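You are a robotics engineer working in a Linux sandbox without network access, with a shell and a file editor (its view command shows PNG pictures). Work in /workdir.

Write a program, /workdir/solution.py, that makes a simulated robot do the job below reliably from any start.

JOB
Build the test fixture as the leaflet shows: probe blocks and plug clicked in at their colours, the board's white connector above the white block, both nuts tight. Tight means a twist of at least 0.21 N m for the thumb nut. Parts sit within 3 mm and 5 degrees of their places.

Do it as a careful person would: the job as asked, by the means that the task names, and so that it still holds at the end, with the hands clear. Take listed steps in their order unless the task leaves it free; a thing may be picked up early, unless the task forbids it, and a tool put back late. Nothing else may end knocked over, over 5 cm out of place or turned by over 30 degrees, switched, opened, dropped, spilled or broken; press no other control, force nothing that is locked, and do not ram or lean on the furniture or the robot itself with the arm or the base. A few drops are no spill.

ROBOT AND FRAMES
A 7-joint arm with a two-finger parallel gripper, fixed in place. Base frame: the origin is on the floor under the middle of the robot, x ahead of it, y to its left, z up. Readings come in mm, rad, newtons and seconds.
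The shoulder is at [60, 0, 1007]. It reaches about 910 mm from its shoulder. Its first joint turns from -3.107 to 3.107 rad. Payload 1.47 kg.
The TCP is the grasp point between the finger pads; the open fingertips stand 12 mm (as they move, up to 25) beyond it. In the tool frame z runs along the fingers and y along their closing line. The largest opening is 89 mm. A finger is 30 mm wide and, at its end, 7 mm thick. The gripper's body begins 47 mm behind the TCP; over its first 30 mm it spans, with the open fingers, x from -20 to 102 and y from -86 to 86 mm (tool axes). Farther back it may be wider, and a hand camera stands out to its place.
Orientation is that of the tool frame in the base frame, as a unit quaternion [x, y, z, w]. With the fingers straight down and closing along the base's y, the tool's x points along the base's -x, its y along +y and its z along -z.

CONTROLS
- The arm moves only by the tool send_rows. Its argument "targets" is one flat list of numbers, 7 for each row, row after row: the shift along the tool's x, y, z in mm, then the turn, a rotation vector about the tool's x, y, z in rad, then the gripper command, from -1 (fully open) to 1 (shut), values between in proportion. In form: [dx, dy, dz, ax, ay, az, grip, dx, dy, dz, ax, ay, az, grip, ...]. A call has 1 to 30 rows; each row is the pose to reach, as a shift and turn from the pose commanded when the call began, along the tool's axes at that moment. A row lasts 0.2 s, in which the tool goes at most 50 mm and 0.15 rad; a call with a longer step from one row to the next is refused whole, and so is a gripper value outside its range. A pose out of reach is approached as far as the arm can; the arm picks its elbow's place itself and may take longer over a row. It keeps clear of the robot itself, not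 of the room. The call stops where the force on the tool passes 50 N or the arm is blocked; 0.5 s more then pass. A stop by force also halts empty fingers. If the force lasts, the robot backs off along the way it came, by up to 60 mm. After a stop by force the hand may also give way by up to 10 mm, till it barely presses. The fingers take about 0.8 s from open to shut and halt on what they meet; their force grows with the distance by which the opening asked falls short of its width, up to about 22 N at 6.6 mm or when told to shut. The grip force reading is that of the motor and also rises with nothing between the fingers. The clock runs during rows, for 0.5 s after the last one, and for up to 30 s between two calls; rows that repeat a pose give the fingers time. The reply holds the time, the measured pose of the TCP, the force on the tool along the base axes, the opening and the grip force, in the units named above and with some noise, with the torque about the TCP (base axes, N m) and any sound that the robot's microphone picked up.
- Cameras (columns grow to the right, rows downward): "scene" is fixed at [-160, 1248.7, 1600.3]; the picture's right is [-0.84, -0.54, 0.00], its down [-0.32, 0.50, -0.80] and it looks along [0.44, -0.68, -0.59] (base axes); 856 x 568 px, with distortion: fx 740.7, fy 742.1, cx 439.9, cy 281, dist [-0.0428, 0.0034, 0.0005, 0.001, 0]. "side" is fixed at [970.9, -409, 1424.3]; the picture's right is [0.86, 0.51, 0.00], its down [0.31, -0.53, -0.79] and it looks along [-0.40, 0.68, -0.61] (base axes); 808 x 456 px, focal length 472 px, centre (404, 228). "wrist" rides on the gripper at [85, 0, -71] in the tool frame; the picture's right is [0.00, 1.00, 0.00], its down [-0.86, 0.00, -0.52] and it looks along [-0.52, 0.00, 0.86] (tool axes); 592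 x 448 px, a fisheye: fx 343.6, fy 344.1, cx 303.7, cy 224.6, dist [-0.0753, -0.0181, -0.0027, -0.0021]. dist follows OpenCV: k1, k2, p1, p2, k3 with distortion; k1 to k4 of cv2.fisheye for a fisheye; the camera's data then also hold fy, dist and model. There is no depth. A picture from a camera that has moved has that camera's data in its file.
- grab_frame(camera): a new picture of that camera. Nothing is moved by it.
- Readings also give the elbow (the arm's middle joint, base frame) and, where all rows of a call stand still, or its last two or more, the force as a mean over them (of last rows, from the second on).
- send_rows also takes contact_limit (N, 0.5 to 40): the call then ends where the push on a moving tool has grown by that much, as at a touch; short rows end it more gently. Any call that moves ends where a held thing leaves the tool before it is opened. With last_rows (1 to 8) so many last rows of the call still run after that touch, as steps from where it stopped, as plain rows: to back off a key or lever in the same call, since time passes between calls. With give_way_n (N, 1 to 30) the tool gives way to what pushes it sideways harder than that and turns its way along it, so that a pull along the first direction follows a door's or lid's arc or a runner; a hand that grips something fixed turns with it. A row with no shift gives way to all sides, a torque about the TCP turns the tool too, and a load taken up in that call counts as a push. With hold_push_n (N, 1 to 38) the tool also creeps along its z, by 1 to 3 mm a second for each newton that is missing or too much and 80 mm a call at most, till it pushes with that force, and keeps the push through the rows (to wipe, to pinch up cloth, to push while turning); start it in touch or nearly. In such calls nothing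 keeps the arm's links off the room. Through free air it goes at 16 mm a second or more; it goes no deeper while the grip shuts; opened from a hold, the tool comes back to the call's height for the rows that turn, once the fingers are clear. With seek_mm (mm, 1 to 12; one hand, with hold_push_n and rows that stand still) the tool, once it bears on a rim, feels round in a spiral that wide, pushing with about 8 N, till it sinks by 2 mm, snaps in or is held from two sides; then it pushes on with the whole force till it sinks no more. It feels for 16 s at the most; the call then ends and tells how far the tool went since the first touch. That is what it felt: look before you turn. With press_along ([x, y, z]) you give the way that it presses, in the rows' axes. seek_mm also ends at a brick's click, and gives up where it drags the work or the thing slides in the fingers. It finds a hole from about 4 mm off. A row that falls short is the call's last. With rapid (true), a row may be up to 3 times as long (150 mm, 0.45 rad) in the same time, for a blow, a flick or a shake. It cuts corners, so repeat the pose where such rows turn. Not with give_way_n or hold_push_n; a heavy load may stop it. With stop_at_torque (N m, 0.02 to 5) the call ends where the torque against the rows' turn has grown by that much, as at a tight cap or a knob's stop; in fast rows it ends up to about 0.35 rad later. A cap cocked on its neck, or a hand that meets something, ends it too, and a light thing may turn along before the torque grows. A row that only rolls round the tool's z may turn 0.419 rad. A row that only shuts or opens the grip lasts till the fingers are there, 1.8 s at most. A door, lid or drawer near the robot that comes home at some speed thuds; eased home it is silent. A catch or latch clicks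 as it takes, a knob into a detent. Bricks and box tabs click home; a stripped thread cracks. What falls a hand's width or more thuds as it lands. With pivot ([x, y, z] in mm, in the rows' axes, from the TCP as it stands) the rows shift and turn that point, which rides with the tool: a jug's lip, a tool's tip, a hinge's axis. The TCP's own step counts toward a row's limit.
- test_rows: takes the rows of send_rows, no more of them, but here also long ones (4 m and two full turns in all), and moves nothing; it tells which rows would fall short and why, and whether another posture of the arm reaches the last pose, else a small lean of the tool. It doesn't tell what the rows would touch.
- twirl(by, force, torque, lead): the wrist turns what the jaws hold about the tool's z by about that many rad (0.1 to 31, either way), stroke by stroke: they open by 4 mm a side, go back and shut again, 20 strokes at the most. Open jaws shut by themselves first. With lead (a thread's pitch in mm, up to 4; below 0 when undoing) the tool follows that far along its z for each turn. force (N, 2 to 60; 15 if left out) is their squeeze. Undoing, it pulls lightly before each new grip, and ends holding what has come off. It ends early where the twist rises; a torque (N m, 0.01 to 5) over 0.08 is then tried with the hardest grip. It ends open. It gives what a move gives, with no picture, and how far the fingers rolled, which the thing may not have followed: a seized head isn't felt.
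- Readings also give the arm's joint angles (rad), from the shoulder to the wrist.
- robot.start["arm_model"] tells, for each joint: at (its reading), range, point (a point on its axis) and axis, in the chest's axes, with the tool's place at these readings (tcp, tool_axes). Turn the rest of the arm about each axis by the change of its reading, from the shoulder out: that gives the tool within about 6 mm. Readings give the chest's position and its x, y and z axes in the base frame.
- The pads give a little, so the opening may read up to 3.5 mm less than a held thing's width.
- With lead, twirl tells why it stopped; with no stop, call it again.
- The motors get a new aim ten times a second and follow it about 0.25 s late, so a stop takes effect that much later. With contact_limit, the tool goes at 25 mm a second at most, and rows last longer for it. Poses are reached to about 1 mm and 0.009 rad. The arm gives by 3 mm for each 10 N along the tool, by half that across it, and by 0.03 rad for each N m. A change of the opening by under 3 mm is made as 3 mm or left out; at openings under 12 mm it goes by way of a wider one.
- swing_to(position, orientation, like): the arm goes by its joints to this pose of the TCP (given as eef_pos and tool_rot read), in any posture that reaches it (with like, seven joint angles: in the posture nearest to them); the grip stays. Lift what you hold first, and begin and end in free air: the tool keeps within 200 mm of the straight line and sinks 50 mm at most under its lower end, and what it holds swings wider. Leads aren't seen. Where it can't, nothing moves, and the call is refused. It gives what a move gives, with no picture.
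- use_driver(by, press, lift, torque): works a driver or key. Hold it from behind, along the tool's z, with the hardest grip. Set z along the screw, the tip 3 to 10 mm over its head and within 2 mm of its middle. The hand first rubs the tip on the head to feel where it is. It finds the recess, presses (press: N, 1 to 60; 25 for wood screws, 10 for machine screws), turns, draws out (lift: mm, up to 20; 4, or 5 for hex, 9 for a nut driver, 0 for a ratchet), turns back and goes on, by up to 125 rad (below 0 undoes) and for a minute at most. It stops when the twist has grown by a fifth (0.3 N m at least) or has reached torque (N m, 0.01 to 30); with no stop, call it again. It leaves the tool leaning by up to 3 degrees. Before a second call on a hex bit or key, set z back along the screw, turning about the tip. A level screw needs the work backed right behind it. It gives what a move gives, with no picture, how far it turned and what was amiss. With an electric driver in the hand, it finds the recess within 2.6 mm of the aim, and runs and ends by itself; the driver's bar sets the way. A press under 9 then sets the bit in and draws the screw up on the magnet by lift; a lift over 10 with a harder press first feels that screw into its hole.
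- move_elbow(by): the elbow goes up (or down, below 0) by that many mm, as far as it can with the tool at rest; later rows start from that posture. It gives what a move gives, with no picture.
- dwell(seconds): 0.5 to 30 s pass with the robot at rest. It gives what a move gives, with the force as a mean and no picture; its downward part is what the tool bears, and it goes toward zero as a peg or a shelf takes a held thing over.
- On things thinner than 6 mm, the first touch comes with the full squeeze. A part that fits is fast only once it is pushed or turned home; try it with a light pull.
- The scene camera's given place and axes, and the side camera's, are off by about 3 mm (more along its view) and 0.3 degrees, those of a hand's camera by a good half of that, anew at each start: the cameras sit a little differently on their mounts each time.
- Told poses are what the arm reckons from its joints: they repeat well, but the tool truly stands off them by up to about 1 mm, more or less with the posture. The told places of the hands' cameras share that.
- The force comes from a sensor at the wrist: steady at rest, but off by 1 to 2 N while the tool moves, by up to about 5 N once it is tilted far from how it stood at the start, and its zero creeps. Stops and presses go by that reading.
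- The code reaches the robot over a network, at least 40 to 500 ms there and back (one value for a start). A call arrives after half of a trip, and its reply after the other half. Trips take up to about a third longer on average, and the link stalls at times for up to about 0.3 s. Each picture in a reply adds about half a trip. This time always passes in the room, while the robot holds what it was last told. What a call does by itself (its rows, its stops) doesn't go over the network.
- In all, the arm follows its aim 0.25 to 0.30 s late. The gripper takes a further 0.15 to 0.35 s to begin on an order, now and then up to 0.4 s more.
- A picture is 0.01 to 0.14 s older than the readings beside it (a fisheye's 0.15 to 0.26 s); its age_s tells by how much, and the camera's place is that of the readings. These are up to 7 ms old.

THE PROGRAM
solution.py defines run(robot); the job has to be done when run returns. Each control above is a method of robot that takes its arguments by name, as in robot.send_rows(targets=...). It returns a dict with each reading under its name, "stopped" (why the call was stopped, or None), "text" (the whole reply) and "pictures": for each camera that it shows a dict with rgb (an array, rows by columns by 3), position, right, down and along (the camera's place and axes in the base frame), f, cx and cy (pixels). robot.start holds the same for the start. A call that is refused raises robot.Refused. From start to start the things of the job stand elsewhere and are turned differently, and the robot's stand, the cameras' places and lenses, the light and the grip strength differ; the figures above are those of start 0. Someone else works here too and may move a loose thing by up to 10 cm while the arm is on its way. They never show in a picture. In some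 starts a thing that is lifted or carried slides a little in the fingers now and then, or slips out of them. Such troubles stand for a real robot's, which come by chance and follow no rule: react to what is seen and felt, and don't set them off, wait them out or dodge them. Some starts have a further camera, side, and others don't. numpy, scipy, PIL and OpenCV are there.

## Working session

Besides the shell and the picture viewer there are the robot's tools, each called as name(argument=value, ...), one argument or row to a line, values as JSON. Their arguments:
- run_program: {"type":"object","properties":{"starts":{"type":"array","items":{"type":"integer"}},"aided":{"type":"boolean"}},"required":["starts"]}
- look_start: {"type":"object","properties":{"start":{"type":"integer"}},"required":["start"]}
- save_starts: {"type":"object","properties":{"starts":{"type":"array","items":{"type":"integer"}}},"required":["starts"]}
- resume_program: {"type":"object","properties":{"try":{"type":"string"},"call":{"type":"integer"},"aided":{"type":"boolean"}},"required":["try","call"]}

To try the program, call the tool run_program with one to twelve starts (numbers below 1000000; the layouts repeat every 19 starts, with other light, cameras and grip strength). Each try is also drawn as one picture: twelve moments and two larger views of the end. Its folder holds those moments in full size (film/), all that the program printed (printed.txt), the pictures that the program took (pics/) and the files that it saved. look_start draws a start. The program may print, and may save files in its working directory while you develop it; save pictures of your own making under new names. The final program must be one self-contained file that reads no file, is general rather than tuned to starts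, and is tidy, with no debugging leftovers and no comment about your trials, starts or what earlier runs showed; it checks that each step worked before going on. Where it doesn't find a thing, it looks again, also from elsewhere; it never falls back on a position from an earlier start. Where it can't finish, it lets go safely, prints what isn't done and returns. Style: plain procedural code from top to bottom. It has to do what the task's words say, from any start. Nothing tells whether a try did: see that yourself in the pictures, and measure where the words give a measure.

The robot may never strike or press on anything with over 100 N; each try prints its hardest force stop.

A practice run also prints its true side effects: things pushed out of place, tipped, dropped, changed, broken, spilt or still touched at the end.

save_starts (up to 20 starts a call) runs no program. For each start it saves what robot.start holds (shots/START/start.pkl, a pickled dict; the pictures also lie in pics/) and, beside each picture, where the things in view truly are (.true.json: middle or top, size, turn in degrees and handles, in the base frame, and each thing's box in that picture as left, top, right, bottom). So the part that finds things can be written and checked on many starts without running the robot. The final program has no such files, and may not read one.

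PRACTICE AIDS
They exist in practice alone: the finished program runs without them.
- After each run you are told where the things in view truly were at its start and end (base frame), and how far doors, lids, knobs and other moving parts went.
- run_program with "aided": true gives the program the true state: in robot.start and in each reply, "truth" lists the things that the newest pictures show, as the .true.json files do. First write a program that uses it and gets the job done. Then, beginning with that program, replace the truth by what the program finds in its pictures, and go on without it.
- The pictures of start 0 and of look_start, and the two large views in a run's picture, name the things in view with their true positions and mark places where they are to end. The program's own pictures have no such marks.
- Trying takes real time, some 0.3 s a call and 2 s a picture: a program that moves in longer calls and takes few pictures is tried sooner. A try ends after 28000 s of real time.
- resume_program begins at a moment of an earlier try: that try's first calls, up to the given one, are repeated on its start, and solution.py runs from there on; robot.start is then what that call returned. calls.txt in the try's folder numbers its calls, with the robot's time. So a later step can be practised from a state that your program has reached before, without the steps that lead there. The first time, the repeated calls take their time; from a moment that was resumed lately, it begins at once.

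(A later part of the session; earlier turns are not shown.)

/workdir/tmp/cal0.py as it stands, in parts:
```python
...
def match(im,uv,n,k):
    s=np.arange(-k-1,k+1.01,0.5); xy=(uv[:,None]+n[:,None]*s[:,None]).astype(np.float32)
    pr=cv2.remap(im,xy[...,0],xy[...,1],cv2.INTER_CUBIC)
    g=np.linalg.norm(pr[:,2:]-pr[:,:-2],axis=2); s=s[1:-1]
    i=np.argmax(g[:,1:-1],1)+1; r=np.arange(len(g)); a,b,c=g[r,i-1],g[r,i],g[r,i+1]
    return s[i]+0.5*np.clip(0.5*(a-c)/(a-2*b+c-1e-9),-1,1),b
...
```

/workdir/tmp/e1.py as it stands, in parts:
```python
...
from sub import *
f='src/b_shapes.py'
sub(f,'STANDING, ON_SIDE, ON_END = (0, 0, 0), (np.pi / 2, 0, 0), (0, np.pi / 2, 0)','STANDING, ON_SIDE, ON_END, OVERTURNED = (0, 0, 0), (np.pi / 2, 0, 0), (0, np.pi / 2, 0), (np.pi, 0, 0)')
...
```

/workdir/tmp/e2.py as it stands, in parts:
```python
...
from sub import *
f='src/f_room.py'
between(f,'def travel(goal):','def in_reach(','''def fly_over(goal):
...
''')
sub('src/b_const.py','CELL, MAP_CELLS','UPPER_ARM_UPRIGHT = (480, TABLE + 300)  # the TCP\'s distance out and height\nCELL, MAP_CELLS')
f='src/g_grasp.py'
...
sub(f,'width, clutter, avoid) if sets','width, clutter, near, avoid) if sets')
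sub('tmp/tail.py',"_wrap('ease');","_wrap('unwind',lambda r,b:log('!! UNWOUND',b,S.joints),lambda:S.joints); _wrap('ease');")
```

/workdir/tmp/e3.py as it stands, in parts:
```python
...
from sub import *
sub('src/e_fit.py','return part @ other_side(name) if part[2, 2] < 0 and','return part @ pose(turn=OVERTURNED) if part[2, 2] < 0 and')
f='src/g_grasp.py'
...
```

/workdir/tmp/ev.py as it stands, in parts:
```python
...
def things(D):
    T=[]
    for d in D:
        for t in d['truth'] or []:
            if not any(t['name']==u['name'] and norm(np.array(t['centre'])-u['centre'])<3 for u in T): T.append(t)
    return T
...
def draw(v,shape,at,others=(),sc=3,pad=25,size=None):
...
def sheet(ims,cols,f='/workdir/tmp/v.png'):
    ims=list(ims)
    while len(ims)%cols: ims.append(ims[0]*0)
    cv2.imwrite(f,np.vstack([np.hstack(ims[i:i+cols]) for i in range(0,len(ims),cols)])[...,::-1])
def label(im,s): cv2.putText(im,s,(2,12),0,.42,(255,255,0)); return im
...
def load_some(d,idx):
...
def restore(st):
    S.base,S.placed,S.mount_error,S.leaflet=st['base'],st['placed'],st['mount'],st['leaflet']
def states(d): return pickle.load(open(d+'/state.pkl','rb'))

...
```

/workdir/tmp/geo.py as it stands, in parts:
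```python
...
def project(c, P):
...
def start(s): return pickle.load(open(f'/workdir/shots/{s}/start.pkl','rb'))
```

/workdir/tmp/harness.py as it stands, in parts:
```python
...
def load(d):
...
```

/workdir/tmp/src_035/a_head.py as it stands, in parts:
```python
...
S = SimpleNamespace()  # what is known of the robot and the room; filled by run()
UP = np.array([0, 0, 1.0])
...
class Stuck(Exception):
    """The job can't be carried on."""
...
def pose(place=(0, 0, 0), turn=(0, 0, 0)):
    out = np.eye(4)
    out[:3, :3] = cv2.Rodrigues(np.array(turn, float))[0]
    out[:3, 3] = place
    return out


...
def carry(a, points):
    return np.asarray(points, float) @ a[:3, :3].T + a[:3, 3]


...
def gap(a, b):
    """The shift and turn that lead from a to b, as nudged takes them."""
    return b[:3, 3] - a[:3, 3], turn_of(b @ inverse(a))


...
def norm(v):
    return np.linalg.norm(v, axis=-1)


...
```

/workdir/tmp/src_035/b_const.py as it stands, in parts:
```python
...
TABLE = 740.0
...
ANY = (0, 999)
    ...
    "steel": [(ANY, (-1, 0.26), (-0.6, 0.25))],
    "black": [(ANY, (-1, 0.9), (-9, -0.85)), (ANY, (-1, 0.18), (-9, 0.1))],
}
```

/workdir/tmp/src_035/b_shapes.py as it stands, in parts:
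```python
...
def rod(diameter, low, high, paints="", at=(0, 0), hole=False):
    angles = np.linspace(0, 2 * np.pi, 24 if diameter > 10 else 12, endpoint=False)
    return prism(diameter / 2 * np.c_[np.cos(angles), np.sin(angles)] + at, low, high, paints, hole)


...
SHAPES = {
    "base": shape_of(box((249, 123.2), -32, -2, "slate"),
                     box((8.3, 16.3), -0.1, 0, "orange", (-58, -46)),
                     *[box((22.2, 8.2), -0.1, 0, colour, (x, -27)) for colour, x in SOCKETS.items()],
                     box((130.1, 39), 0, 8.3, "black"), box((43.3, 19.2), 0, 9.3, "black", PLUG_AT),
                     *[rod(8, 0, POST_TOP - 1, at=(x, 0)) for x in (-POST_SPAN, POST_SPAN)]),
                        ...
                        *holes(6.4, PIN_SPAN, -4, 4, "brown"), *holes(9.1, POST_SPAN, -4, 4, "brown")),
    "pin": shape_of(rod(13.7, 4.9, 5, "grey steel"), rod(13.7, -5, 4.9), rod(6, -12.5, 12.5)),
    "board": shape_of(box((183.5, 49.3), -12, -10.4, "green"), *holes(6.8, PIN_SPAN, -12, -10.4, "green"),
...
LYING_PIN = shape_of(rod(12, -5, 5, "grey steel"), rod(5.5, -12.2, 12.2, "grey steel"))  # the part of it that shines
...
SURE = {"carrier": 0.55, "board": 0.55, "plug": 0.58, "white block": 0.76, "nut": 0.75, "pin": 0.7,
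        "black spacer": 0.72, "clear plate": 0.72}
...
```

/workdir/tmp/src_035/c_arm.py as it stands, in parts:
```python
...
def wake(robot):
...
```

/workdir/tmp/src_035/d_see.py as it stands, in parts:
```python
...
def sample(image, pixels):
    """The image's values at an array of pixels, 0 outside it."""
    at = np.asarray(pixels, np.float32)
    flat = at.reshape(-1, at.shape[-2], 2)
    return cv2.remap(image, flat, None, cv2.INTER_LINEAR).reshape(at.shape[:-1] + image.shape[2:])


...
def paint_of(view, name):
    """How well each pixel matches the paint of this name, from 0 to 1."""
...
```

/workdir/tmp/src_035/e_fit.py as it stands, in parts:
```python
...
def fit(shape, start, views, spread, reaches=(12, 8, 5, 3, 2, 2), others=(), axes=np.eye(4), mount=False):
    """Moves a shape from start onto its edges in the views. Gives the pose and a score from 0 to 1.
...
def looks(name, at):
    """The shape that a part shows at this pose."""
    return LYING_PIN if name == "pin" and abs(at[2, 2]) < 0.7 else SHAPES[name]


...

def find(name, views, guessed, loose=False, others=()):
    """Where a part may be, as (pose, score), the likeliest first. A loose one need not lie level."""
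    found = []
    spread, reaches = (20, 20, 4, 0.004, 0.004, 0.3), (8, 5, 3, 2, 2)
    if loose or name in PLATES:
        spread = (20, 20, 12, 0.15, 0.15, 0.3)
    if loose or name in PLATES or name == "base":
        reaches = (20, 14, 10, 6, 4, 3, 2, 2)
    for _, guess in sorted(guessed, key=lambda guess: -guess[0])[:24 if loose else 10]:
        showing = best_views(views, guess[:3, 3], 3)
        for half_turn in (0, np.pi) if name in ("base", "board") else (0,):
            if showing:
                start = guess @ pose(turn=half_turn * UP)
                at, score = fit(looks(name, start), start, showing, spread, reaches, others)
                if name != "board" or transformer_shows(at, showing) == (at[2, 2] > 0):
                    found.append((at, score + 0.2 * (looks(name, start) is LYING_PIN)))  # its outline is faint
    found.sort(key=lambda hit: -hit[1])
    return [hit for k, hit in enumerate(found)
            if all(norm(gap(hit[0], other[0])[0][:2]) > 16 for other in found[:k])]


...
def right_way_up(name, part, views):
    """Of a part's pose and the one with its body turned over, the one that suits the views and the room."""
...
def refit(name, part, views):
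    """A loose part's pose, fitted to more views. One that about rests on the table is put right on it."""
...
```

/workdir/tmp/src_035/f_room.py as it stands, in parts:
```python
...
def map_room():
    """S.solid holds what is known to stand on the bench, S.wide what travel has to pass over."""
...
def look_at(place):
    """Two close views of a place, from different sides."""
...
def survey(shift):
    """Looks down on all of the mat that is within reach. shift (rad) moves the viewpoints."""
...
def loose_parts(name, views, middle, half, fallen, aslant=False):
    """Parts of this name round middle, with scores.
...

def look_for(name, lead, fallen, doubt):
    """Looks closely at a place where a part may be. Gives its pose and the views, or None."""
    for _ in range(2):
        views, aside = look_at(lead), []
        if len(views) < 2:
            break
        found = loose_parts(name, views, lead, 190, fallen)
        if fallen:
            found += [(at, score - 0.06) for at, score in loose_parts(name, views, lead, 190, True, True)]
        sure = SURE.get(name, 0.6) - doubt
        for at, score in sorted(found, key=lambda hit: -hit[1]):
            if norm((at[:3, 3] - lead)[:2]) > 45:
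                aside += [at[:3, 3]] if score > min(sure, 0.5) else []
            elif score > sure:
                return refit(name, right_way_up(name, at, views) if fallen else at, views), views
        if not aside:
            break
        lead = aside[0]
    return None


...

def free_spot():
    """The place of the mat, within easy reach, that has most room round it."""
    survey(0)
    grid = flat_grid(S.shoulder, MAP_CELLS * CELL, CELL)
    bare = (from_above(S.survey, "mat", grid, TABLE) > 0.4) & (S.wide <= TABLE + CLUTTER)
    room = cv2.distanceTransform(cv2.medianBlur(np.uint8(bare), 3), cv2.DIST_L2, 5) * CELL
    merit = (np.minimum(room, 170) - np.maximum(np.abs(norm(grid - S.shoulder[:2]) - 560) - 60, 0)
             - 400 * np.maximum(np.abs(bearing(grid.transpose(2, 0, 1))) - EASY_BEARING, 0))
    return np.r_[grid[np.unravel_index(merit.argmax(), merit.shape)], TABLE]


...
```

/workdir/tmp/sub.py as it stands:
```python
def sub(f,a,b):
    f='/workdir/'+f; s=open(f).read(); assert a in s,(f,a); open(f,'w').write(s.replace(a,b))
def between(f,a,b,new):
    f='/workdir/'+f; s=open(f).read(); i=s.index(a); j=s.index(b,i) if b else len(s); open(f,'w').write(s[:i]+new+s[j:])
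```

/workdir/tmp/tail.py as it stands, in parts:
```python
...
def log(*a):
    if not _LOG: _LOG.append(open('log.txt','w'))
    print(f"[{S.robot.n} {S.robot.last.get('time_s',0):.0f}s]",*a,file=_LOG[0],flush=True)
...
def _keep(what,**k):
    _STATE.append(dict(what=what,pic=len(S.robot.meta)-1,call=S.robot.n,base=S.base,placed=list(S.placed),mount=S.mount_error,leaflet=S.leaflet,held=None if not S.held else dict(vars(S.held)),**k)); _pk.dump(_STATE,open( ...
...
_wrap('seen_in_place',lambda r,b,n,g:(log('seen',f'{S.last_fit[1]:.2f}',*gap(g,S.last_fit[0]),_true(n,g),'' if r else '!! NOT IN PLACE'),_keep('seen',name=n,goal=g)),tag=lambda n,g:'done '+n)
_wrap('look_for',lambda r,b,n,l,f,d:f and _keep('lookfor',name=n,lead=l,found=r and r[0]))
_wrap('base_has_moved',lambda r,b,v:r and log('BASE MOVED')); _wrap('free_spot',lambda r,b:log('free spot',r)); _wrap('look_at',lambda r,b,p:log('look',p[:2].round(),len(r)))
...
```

```bash
cd /workdir && cat > tmp/t53.py <<'E'
exec(open('/workdir/tmp/ev.py').read())
from geo import start
wake(SimpleNamespace(start=start(0)))
P=np.array([471,-24,758.]); out=[]
for d in sorted(glob.glob('runs/*_start*')):
    try:
        if int(d.split('start')[1])%19!=10: continue
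        meta=pickle.load(open(d+'/meta.pkl','rb')); sts=states(d)
    except Exception: continue
    idx=[i for i,m in enumerate(meta) if m['tag']=='look pin' and norm(np.array(m['r']['eef_pos'])[:2]-P[:2])<110]
    restore(sts[0])
    for a in idx[::2][:3]:
        D=load_some(d,[a,a+1]); vs=[x['v'] for x in D]; out.append((d,a,vs,S.mount_error))
        at,sc=fit(SHAPES['pin'],pose(P),vs,(20,20,4,.004,.004,.3),(8,5,3,2,2))
        v=vs[0]; col=np.array(v.colour,np.float32)
        def probe(p): return np.array([sample(c,project(v,np.array(p,float))[None])[0].mean() for c in col])
        ring=[[np.cos(t),np.sin(t),0] for t in np.arange(8)*np.pi/4]
        print(d,a,round(sc,2),at[:3,3],'top',probe(at[:3,3]+(0,0,5)+5*np.array(ring)),'ring',np.array([probe([at[:3,3]+(0,0,5)+9*np.array(r)])[1:] for r in ring]).T.round(2).tolist())
pickle.dump([(d,a) for d,a,_,_ in out],open('tmp/strip_pins.pkl','wb'))
E
python tmp/t53.py | sed 's/\(\.[0-9][0-9]\)[0-9]*/\1/g'
```

```text
runs/019_start86 62 0.56 [470.26 -22.5  756.56] top [142.74   0.06  -0.23] ring [[0.07, 0.01, 0.01, 0.00, 0.25, 0.05, 0.37, 0.03], [-0.70, 0.11, 0.18, 0.43, 0.02, 0.36, -0.28, 0.34]]
runs/019_start86 85 0.62 [470.15 -22.92 758.68] top [128.78   0.05  -0.31] ring [[0.07, 0.01, 0.00, 0.02, 0.28, 0.10, 0.43, 0.07], [-0.75, 0.14, 0.21, 0.43, -0.0, 0.30, -0.30, 0.18]]
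runs/019_start86 104 0.66 [470.03 -22.8  758.22] top [138.15   0.04  -0.29] ring [[0.05, 0.01, 0.01, 0.02, 0.28, 0.09, 0.40, 0.05], [-0.73, 0.14, 0.27, 0.43, -0.01, 0.28, -0.30, 0.17]]
runs/035_start181 62 0.68 [471.64 -25.02 756.64] top [137.58   0.06  -0.28] ring [[0.05, 0.00, 0.0, 0.01, 0.34, 0.09, 0.46, 0.03], [-0.77, 0.02, 0.18, 0.34, -0.15, 0.34, -0.33, 0.20]]
runs/035_start181 90 0.56 [471.48 -25.17 757.75] top [135.94   0.05  -0.26] ring [[0.07, 0.03, 0.02, 0.03, 0.40, 0.15, 0.43, 0.10], [-0.73, -0.01, 0.11, 0.44, -0.20, 0.21, -0.33, 0.03]]
runs/035_start181 142 0.64 [471.46 -25.11 757.61] top [120.8    0.05  -0.28] ring [[0.02, 0.01, 0.00, 0.01, 0.34, 0.09, 0.44, 0.09], [-0.76, -0.02, 0.21, 0.37, -0.12, 0.34, -0.34, 0.15]]
```

```bash
cd /workdir && python - <<'E'
exec(open('tmp/sub.py').read())
sub('src/b_const.py','''    "black": [''','''    "dull": [(ANY, (-1, 0.22), (-0.6, -0.1))],
    "black": [''')
sub('src/b_shapes.py','rod(13.7, 4.9, 5, "grey steel")','rod(13.7, 4.9, 5, "grey steel dull")')
sub('src/e_fit.py','''                    found.append((at, score + 0.2 * (looks(name, start) is LYING_PIN)))  # its outline is faint
''','''                    faint = looks(name, start) is LYING_PIN  # what tells then is that it lies alone
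                    found.append((at, score + (0.8 * min(mat_round(at, showing), 0.75) - 0.4 if faint else 0)))
''')
sub('src/e_fit.py','''def find(name, views''','''def mat_round(pin, views):
    """How much of the mat shows beyond both ends and both sides of a lying pin, at the worst of the four."""
    along = pin[:3, 2]
    across = np.cross(along, UP)
    return min(np.mean([sample(paint_of(view, "mat"), project(view, pin[:3, 3] + np.outer(steps, way))[None]).mean()
                        for view in views])
               for way, steps in product((along, -along, across, -across), [(17, 19, 21, 23)]))


def find(name, views''')
E
cat > tmp/t54.py <<'E'
exec(open('/workdir/tmp/ev.py').read())
from geo import start
wake(SimpleNamespace(start=start(0)))
for d in sys.argv[1:]:
    meta=pickle.load(open(d+'/meta.pkl','rb')); sts=states(d)
    idx=[i for i,m in enumerate(meta) if m['tag']=='look pin']
    seen=set(); S.leads={}
    for st in sts:
        if st.get('name')!='pin' or st['what'] not in('located','lookfor') or st['pic'] in seen: continue
        seen.add(st['pic']); restore(st); map_room(); D=load_some(d,[st['pic']-1,st['pic']]); vs=[x['v'] for x in D]
        if D[0]['cam']!='wrist': continue
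        lead=st['lead'] if st['what']=='lookfor' else st['part'][:3,3]
        T=[np.array(t['centre']) for t in things(D) if t['name']=='locating pin']
        f=loose_parts('pin',vs,lead,190,True)
        txt=[]
        for at,sc in f[:3]:
            ly=abs(at[2,2])<.7; ok=any(norm(at[:3,3]-t)<5 for t in T)
            if sc>0.5 or ok: txt.append(f"{'TRUE' if ok else 'f'}{'L' if ly else ''} {sc:.2f}"+(f"/{mat_round(at,vs):.2f}" if ly else '')+('' if ok else f'@{at[0,3]:.0f},{at[1,3]:.0f}'))
        if txt: print(d[5:],st['pic'],', '.join(txt),flush=True)
E
(python tmp/t54.py runs/035_start181 > tmp/a.txt 2>&1 & python tmp/t54.py runs/030_start140 runs/029_start133 runs/034_start140 runs/029_start140 runs/019_start86 runs/035_start182 runs/035_start189 > tmp/b.txt 2>&1; wait); cat tmp/a.txt tmp/b.txt
```

```text
035_start181 58 TRUE 0.98
035_start181 85 f 0.52@934,314
035_start181 93 TRUE 0.78
035_start181 97 f 0.68@424,-419, f 0.50@467,-34
035_start181 111 f 0.57@274,-800
035_start181 141 f 0.53@509,-431
035_start181 145 TRUE 0.71, f 0.51@613,-8
035_start181 149 f 0.57@466,-419, f 0.57@508,-417, f 0.52@487,-418
035_start181 153 f 0.78@561,-449
035_start181 187 f 0.55@508,-431
035_start181 191 TRUE 0.77
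035_start181 195 f 0.62@428,-435, f 0.56@533,-558, f 0.50@549,-558
035_start181 199 f 0.64@428,-419, f 0.56@505,-417, f 0.55@461,-418
035_start181 256 TRUE 0.50
035_start181 260 f 0.64@428,-435, f 0.57@550,-558, f 0.56@534,-558
035_start181 264 f 0.51@641,-222
035_start181 285 fL 0.63/0.82@432,-550
035_start181 289 TRUE 0.72
035_start181 291 f 0.57@256,-103
035_start181 295 f 0.63@428,-435, f 0.60@533,-558, f 0.53@550,-558
035_start181 299 fL 0.77/0.43@427,-551, f 0.65@509,-541, fL 0.57/0.58@429,-431
035_start181 303 f 0.51@566,-196
035_start181 317 f 0.56@510,-435, f 0.50@547,-557, f 0.50@427,-552
035_start181 335 f 0.52@496,-544
035_start181 339 TRUE 0.77, f 0.57@570,5
035_start181 347 fL 0.64/0.77@429,-552
035_start181 370 f 0.65@497,-545, f 0.51@473,-549
035_start181 374 f 0.63@497,-545, f 0.54@535,-432, f 0.52@473,-432
035_start181 378 f 0.55@563,-433
035_start181 396 f 0.57@452,-551, fL 0.51/0.53@426,-432
035_start181 400 TRUE 0.64, f 0.52@614,-8
035_start181 404 f 0.53@491,-545
035_start181 408 f 0.54@560,-196
035_start181 425 f 0.58@491,-544
035_start181 427 TRUE 0.86
030_start140 25 TRUEL 0.95/1.00
030_start140 38 TRUEL 0.91/1.00
030_start140 50 TRUEL 0.90/1.00
030_start140 62 TRUE 0.92, f 0.51@-220,253
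029_start133 51 TRUE 0.97, TRUE 0.89
029_start133 58 TRUE 0.89, TRUEL 0.79/1.00
029_start133 71 TRUE 0.96
029_start133 76 TRUE 0.88, f 0.57@328,245, f 0.53@311,259
034_start140 50 TRUE 0.88, f 0.53@224,251
034_start140 57 TRUEL 0.84/1.00
034_start140 69 TRUEL 0.88/1.00, f 0.53@553,484
034_start140 81 TRUE 0.89
034_start140 86 TRUE 0.94
029_start140 55 TRUE 0.91, f 0.53@224,249
029_start140 60 TRUE 0.93
029_start140 67 TRUEL 0.92/0.79, f 0.65@135,851
029_start140 80 TRUEL 0.90/1.00
029_start140 93 TRUEL 0.83/1.00
029_start140 106 TRUEL 0.89/1.00
029_start140 120 TRUEL 0.90/1.00
029_start140 132 TRUEL 0.82/1.00
029_start140 147 f 0.58@531,564, f 0.54@605,611
029_start140 151 f 0.53@600,627, f 0.52@530,429
029_start140 164 f 0.54@600,627, f 0.53@531,564
029_start140 166 TRUEL 0.83/1.00, f 0.59@-294,380
029_start140 178 TRUEL 0.93/1.00, f 0.55@-223,253
029_start140 191 TRUEL 0.93/1.00, f 0.54@-224,252
029_start140 204 TRUEL 0.89/1.00, f 0.51@-220,252
019_start86 58 TRUE 0.95
019_start86 105 TRUE 0.86, f 0.50@343,-218
035_start182 51 TRUE 0.95
035_start182 56 TRUE 0.88, f 0.50@306,190
035_start189 56 TRUE 0.95
035_start189 61 TRUE 0.93, f 0.67@485,78
```

```bash
cd /workdir && cat > tmp/t55.py <<'E'
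exec(open('/workdir/tmp/ev.py').read())
from geo import start
wake(SimpleNamespace(start=start(0))); ims=[]
for d,pics in (('runs/035_start181',(97,153,195,199,285,299,347,370,427,145)),('runs/035_start189',(61,)),('runs/029_start140',(67,))):
    for p in pics:
        st=[s for s in states(d) if s['pic']==p and s.get('name')=='pin'][0]
        restore(st); map_room(); D=load_some(d,[p-1,p]); vs=[x['v'] for x in D]
        lead=st['lead'] if st['what']=='lookfor' else st['part'][:3,3]
        for at,sc in loose_parts('pin',vs,lead,190,True)[:2]:
            if sc>0.6:
                foot=carry(at,SHAPES['pin'].points)[:,2].min()-TABLE
                ims.append(label(draw(vs[0],looks('pin',at),at,pad=30,size=170),f"{p} {sc:.2f} foot {foot:.0f}"))
sheet(ims,6)
E
python tmp/t55.py
```

```text
(no output)
```

View /workdir/tmp/v.png

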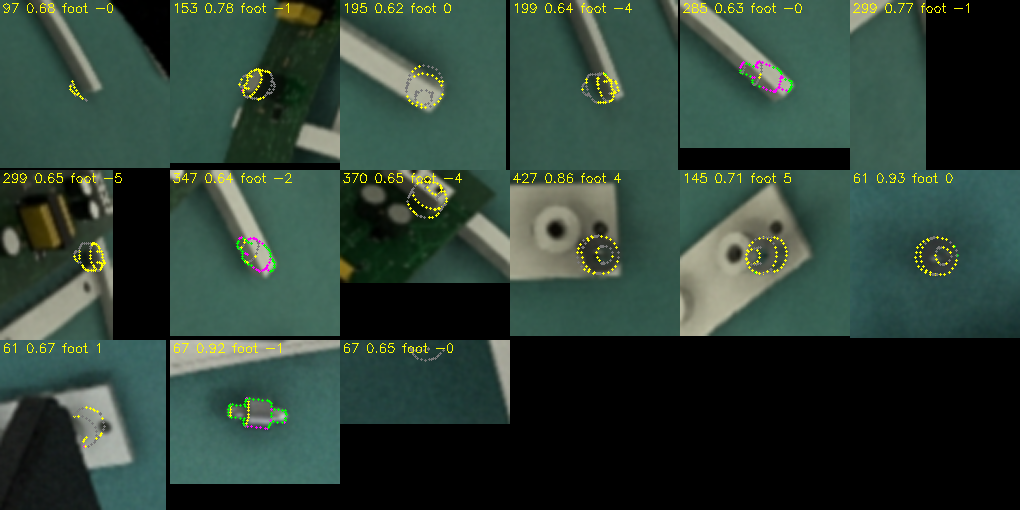

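```bash
cd /workdir && python - <<'E'
exec(open('tmp/sub.py').read())
between('src/e_fit.py','def mat_round(','def find(name','''def mat_round(pin, views):
    """The share of the mat in what shows beyond the ends and the sides of a lying pin."""
    ways = np.array([pin[:3, 2], np.cross(pin[:3, 2], UP)])
    points = pin[:3, 3] + np.vstack([step * ways for step in (-23, -20, -17, 17, 20, 23)])
    return np.mean([sample(paint_of(view, "mat"), project(view, points)[None]).mean() for view in views])


''')
sub('src/e_fit.py','(0.8 * min(mat_round(at, showing), 0.75) - 0.4 if faint else 0)','(0.8 * mat_round(at, showing) - 0.6 if faint else 0)')
between('src/f_room.py','def look_for(','def free_spot(','''def look_for(name, lead, fallen):
    """Looks closely at a place where a part may be. Gives what matches there, each as pose, score and views."""
    matches = []
    for _ in range(2):
        views = look_at(lead)
        if len(views) < 2:
            break
        found = loose_parts(name, views, lead, 190, fallen)
        if fallen:
            found += [(at, score - 0.06) for at, score in loose_parts(name, views, lead, 190, True, True)]
        found.sort(key=lambda hit: -hit[1])
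        matches += [(at, score, views) for at, score in found if norm((at[:3, 3] - lead)[:2]) <= 45]
        aside = [at[:3, 3] for at, score in found if norm((at[:3, 3] - lead)[:2]) > 45 and score > 0.5]
        if not aside or any(score > SURE[name] for _, score, _ in matches):
            break
        lead = aside[0]
    return matches


def locate(name, fallen):
    """The pose of a loose part of this name, and the close views that show it.

    A doubtful match counts only when a new look over the whole bench has shown no better one."""
    best = (None, 0, None)
    for shift, doubt in ((None, 0), (0.17, 0.06), (-0.08, 0.12)):
        if shift is not None:
            survey(shift)
            fallen = True
        if shift is not None or name not in S.leads:
            found = loose_parts(name, S.survey, S.shoulder, 950, False)[:4]
            if fallen:
                found += [(S.base, 0.5), *loose_parts(name, S.survey, S.shoulder, 950, True)[:3]]
            found.sort(key=lambda hit: -hit[1])
            S.leads[name] = [at[:3, 3] for k, (at, score) in enumerate(found) if score > 0.45
                             and all(norm(gap(at, other)[0]) > 20 for other, _ in found[:k])]
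        while S.leads[name] and best[1] <= SURE[name]:
            best = max([best, *look_for(name, S.leads[name].pop(0), fallen)], key=lambda match: match[1])
        at, score, views = best
        if score > SURE[name] - doubt:
            return refit(name, right_way_up(name, at, views) if fallen else at, views), views
    raise Stuck(f"no {name} was found")


''')
sub('tmp/tail.py',"lambda r,b,n,l,f,d:f and _keep('lookfor',name=n,lead=l,found=r and r[0]))","lambda r,b,n,l,f:(log('  match',[round(float(m[1]),2) for m in r]),f and _keep('lookfor',name=n,lead=l)))")
E
sed -n '100,108p' src/b_shapes.py
```

```text
# What tells which way up a part's body is: points (x, y and z values) and their paint.
TELLTALES = {**dict.fromkeys(BLOCKS, (range(-8, 9), range(-12, 13), range(3, 18, 2), "brass")),
             "nut": (range(-5, 6), range(-5, 6), (-7.5, -6, -4.5), "black"),
             "clear plate": ((-58, 58), (-19, 19), range(-16, 0, 4), "clear")}
SURE = {"carrier": 0.55, "board": 0.55, "plug": 0.58, "white block": 0.76, "nut": 0.75, "pin": 0.7,
        "black spacer": 0.72, "clear plate": 0.72}

# Faces to grip: turn of the closing line from the part's y, width, half length, lower and upper edge, cost.
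GRIPS = {
```

```bash
cd /workdir && grep -n "SURE" -r src | head -20 && cat src/b_shapes.py
```

```text
src/f_room.py:304:        if not aside or any(score > SURE[name] for _, score, _ in matches):
src/f_room.py:326:        while S.leads[name] and best[1] <= SURE[name]:
src/f_room.py:329:        if score > SURE[name] - doubt:
src/b_shapes.py:104:SURE = {"carrier": 0.55, "board": 0.55, "plug": 0.58, "white block": 0.76, "nut": 0.75, "pin": 0.7,

# ---------------------------------------------------------------- shapes

def prism(ring, low, high, paints, hole):
    """A convex prism, or a hole of that form, with points along its edges."""
    ring = np.array(ring[::-1] if hole else ring, float)
    sides = np.roll(ring, -1, axis=0) - ring
    outward = np.c_[sides[:, 1], -sides[:, 0], np.zeros(len(ring))] / norm(sides)[:, None]
    rows = []
    for k, (corner, side) in enumerate(zip(ring, sides)):
        for begin, way, face, sharp in (((*corner, high), (*side, 0), UP, True),
                                        ((*corner, low), (*side, 0), -UP, True),
                                        ((*corner, low), UP * (high - low), outward[k - 1], len(ring) == 4)):
            length = norm(way)
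            count = int(np.ceil(length / np.clip(length / 20, 2, 6))) if length > 0.5 else 0
            for share in (np.arange(count) + 0.5) / max(count, 1):
                rows.append([*(begin + share * np.array(way)), *np.divide(way, length), *face, *outward[k], sharp])
    rows = np.array(rows)
    normals = np.vstack([outward, UP, -UP])
    return SimpleNamespace(ring=ring, low=low, high=high, paints=paints.split(), hole=hole, normals=normals,
                           offsets=np.r_[(outward[:, :2] * ring).sum(1), high, -low],
                           points=rows[:, :3], rows=rows)


def box(size, low, high, paints="", at=(0, 0), hole=False):
    corners = np.array([[1, -1], [1, 1], [-1, 1], [-1, -1]]) * np.divide(size, 2) + at
    return prism(corners, low, high, paints, hole)


def rod(diameter, low, high, paints="", at=(0, 0), hole=False):
    angles = np.linspace(0, 2 * np.pi, 24 if diameter > 10 else 12, endpoint=False)
    return prism(diameter / 2 * np.c_[np.cos(angles), np.sin(angles)] + at, low, high, paints, hole)


def shape_of(*solids):
    rows = np.vstack([solid.rows for solid in solids])
    return SimpleNamespace(solids=solids, points=rows[:, :3], ways=rows[:, 3:6],
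                           faces=(rows[:, 6:9], rows[:, 9:12]), sharp=rows[:, 12] > 0,
                           owner=np.repeat(range(len(solids)), [len(solid.rows) for solid in solids]))


def fingertip(width):
    """How far the fingertips stand beyond the TCP at this opening."""
    return np.sqrt(53 ** 2 - (width / 2 - 10) ** 2) - 27.8


def fingers(width):
    """The fingers at this opening, in the tool's frame."""
    tip = fingertip(width)
    return [box((30, thick), low, high, at=(0, side * (width + thick) / 2)) for side in (-1, 1)
            for thick, low, high in ((7, tip - 11, tip), (13.5, tip - 40, tip - 11), (34, -47, tip - 40))]


PALM = [box((41, 172), -77, -47)]
HAND_BODY = [box((82, 56), -95, -47, at=(61, 0)), box((84, 124), -140, -77), box((16, 56), -140, -80, at=(-49, 0)),
             box((114, 124), -300, -140)]


def holes(diameter, half_span, low, high, paints):
    return [rod(diameter, low, high, paints, (x, 0), hole=True) for x in (-half_span, half_span)]


SOCKETS = {"red": -51, "yellow": -17, "blue": 17, "white": 51}
BASE_HEIGHT, POST_SPAN, POST_TOP, PIN_SPAN, PLUG_AT = 32, 108, 98, 82, (-88, -46)
STANDING, ON_SIDE, ON_END, OVERTURNED = (0, 0, 0), (np.pi / 2, 0, 0), (0, np.pi / 2, 0), (np.pi, 0, 0)

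# The fixture's frame has its origin in the middle of the base's top. A part's is its own middle.
SHAPES = {
    "base": shape_of(box((249, 123.2), -32, -2, "slate"),
                     box((8.3, 16.3), -0.1, 0, "orange", (-58, -46)),
                     *[box((22.2, 8.2), -0.1, 0, colour, (x, -27)) for colour, x in SOCKETS.items()],
                     box((130.1, 39), 0, 8.3, "black"), box((43.3, 19.2), 0, 9.3, "black", PLUG_AT),
                     *[rod(8, 0, POST_TOP - 1, at=(x, 0)) for x in (-POST_SPAN, POST_SPAN)]),
    "plug": shape_of(box((38.2, 14.3), -13, 12.5, "orange")),
    **{f"{colour} block": shape_of(box((24.3, 34.3), -19, -1.5, colour)) for colour in SOCKETS},
    "brass spacer": shape_of(rod(17.8, -11, 11, "brass"), rod(9.3, 10.9, 11, hole=True)),
    "carrier": shape_of(box((243.7, 55.8), -4, 4, "brown"), box((137.8, 30.2), -4, 4, "brown", hole=True),
                        *holes(6.4, PIN_SPAN, -4, 4, "brown"), *holes(9.1, POST_SPAN, -4, 4, "brown")),
    "pin": shape_of(rod(13.7, 4.9, 5, "grey steel dull"), rod(13.7, -5, 4.9), rod(6, -12.5, 12.5)),
    "board": shape_of(box((183.5, 49.3), -12, -10.4, "green"), *holes(6.8, PIN_SPAN, -12, -10.4, "green"),
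                      box((22.2, 18.4), -10.4, 9.5, "yellow"), box((8.5, 23.7), -10.4, 12),
                      box((9.6, 27), -10.4, -0.4, "bright", (66, 0))),
    "black spacer": shape_of(rod(17.6, -20, 20, "black"), rod(9.7, 19.9, 20, hole=True)),
    "clear plate": shape_of(box((244.2, 55.9), 9, 17, "clear"),
                            *[rod(6.1, -17, 17, at=(x, y)) for x in (-58, 58) for y in (-19, 19)]),
    "nut": shape_of(rod(29.1, -1.4, 8, "black"), rod(8, 7.9, 8, hole=True), rod(16, -8, -1.4)),
}
LYING_PIN = shape_of(rod(12, -5, 5, "grey steel"), rod(5.5, -12.2, 12.2, "grey steel"))  # the part of it that shines
BLOCKS = tuple(f"{colour} block" for colour in SOCKETS)
ROUND = ("brass spacer", "pin", "black spacer", "nut")
PLATES = ("carrier", "board", "clear plate")
CLICKS = ("plug", *BLOCKS)
# How a part may lie other than upright: when it is laid out, and after a fall.
LIES = {"brass spacer": (ON_END,), "black spacer": (ON_END,)}
TUMBLES = {**LIES, **dict.fromkeys(("plug", *BLOCKS), (ON_SIDE, ON_END)), "pin": (ON_END,),
           "nut": (ON_END, (0, np.pi / 4, 0), (0, -np.pi / 4, 0)),
           "board": (OVERTURNED,), "clear plate": (OVERTURNED,)}
PLATE_LEANS = ((0, 0.35, 0), (0, -0.35, 0), (0.7, 0, 0), (-0.7, 0, 0))
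EXTRAS = {**dict.fromkeys(BLOCKS, (box((18, 26), -1.5, 19),)), "board": (box((100, 26), -10.4, 10),)}
# What tells which way up a part's body is: points (x, y and z values) and their paint.
TELLTALES = {**dict.fromkeys(BLOCKS, (range(-8, 9), range(-12, 13), range(3, 18, 2), "brass")),
             "nut": (range(-5, 6), range(-5, 6), (-7.5, -6, -4.5), "black"),
             "clear plate": ((-58, 58), (-19, 19), range(-16, 0, 4), "clear")}
SURE = {"carrier": 0.55, "board": 0.55, "plug": 0.58, "white block": 0.76, "nut": 0.75, "pin": 0.7,
        "black spacer": 0.72, "clear plate": 0.72}

# Faces to grip: turn of the closing line from the part's y, width, half length, lower and upper edge, cost.
GRIPS = {
    "plug": ((np.pi / 2, 38, 7, -13, 13, 0), (0, 14, 19, -13, 13, 0.5)),
    **dict.fromkeys(BLOCKS, ((0, 34, 12, -19, -1.5, 0), (np.pi / 2, 24, 17, -19, -1.5, 1))),
    "brass spacer": ((0, 18, 0, -11, 11, 0),),
    "carrier": ((0, 56, 120, -4, 4, 0),),
    "pin": ((0, 14, 0, -5, 5, 0),),
    "board": ((0, 50, 90, -12, -10.4, 0), (np.pi, 50, 90, -12, -10.4, 0),
              (np.pi / 2, 22, 9, -6, 9.5, 0.5), (-np.pi / 2, 22, 9, -6, 9.5, 0.5)),
    "black spacer": ((0, 18, 0, -20, 20, 0),),
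    "clear plate": ((0, 56, 120, 9, 17, 0),),
    "nut": ((0, 30, 0, -1.4, 8, 0),),
}


# The leaflet's steps: a part and its place in the fixture's frame.
STEPS = [
    ("plug", (*PLUG_AT, 15)),
    *[(f"{colour} block", (x, 0, 21)) for colour, x in SOCKETS.items()],
    *[("brass spacer", (x, 0, 11)) for x in (-POST_SPAN, POST_SPAN)],
    ("carrier", (0, 0, 26)),
    *[("pin", (x, 0, 35)) for x in (-PIN_SPAN, PIN_SPAN)],
    ("board", (0, 0, 52)),
    *[("black spacer", (x, 0, 50)) for x in (-POST_SPAN, POST_SPAN)],
    ("clear plate", (0, 0, 61)),
    *[("nut", (x, 0, 86)) for x in (-POST_SPAN, POST_SPAN)],
]
# How far above its place a part first meets the fixture.
ENTRY = {**dict.fromkeys(CLICKS, 10), "brass spacer": 98, "carrier": 76, "pin": 7.5, "board": 7.5,
         "black spacer": 68, "clear plate": 28, "nut": 13}
THREAD, NUT_PITCH, NUT_TORQUE = 7, 1.25, 0.3  # a nut slides on till it is THREAD above its place
```

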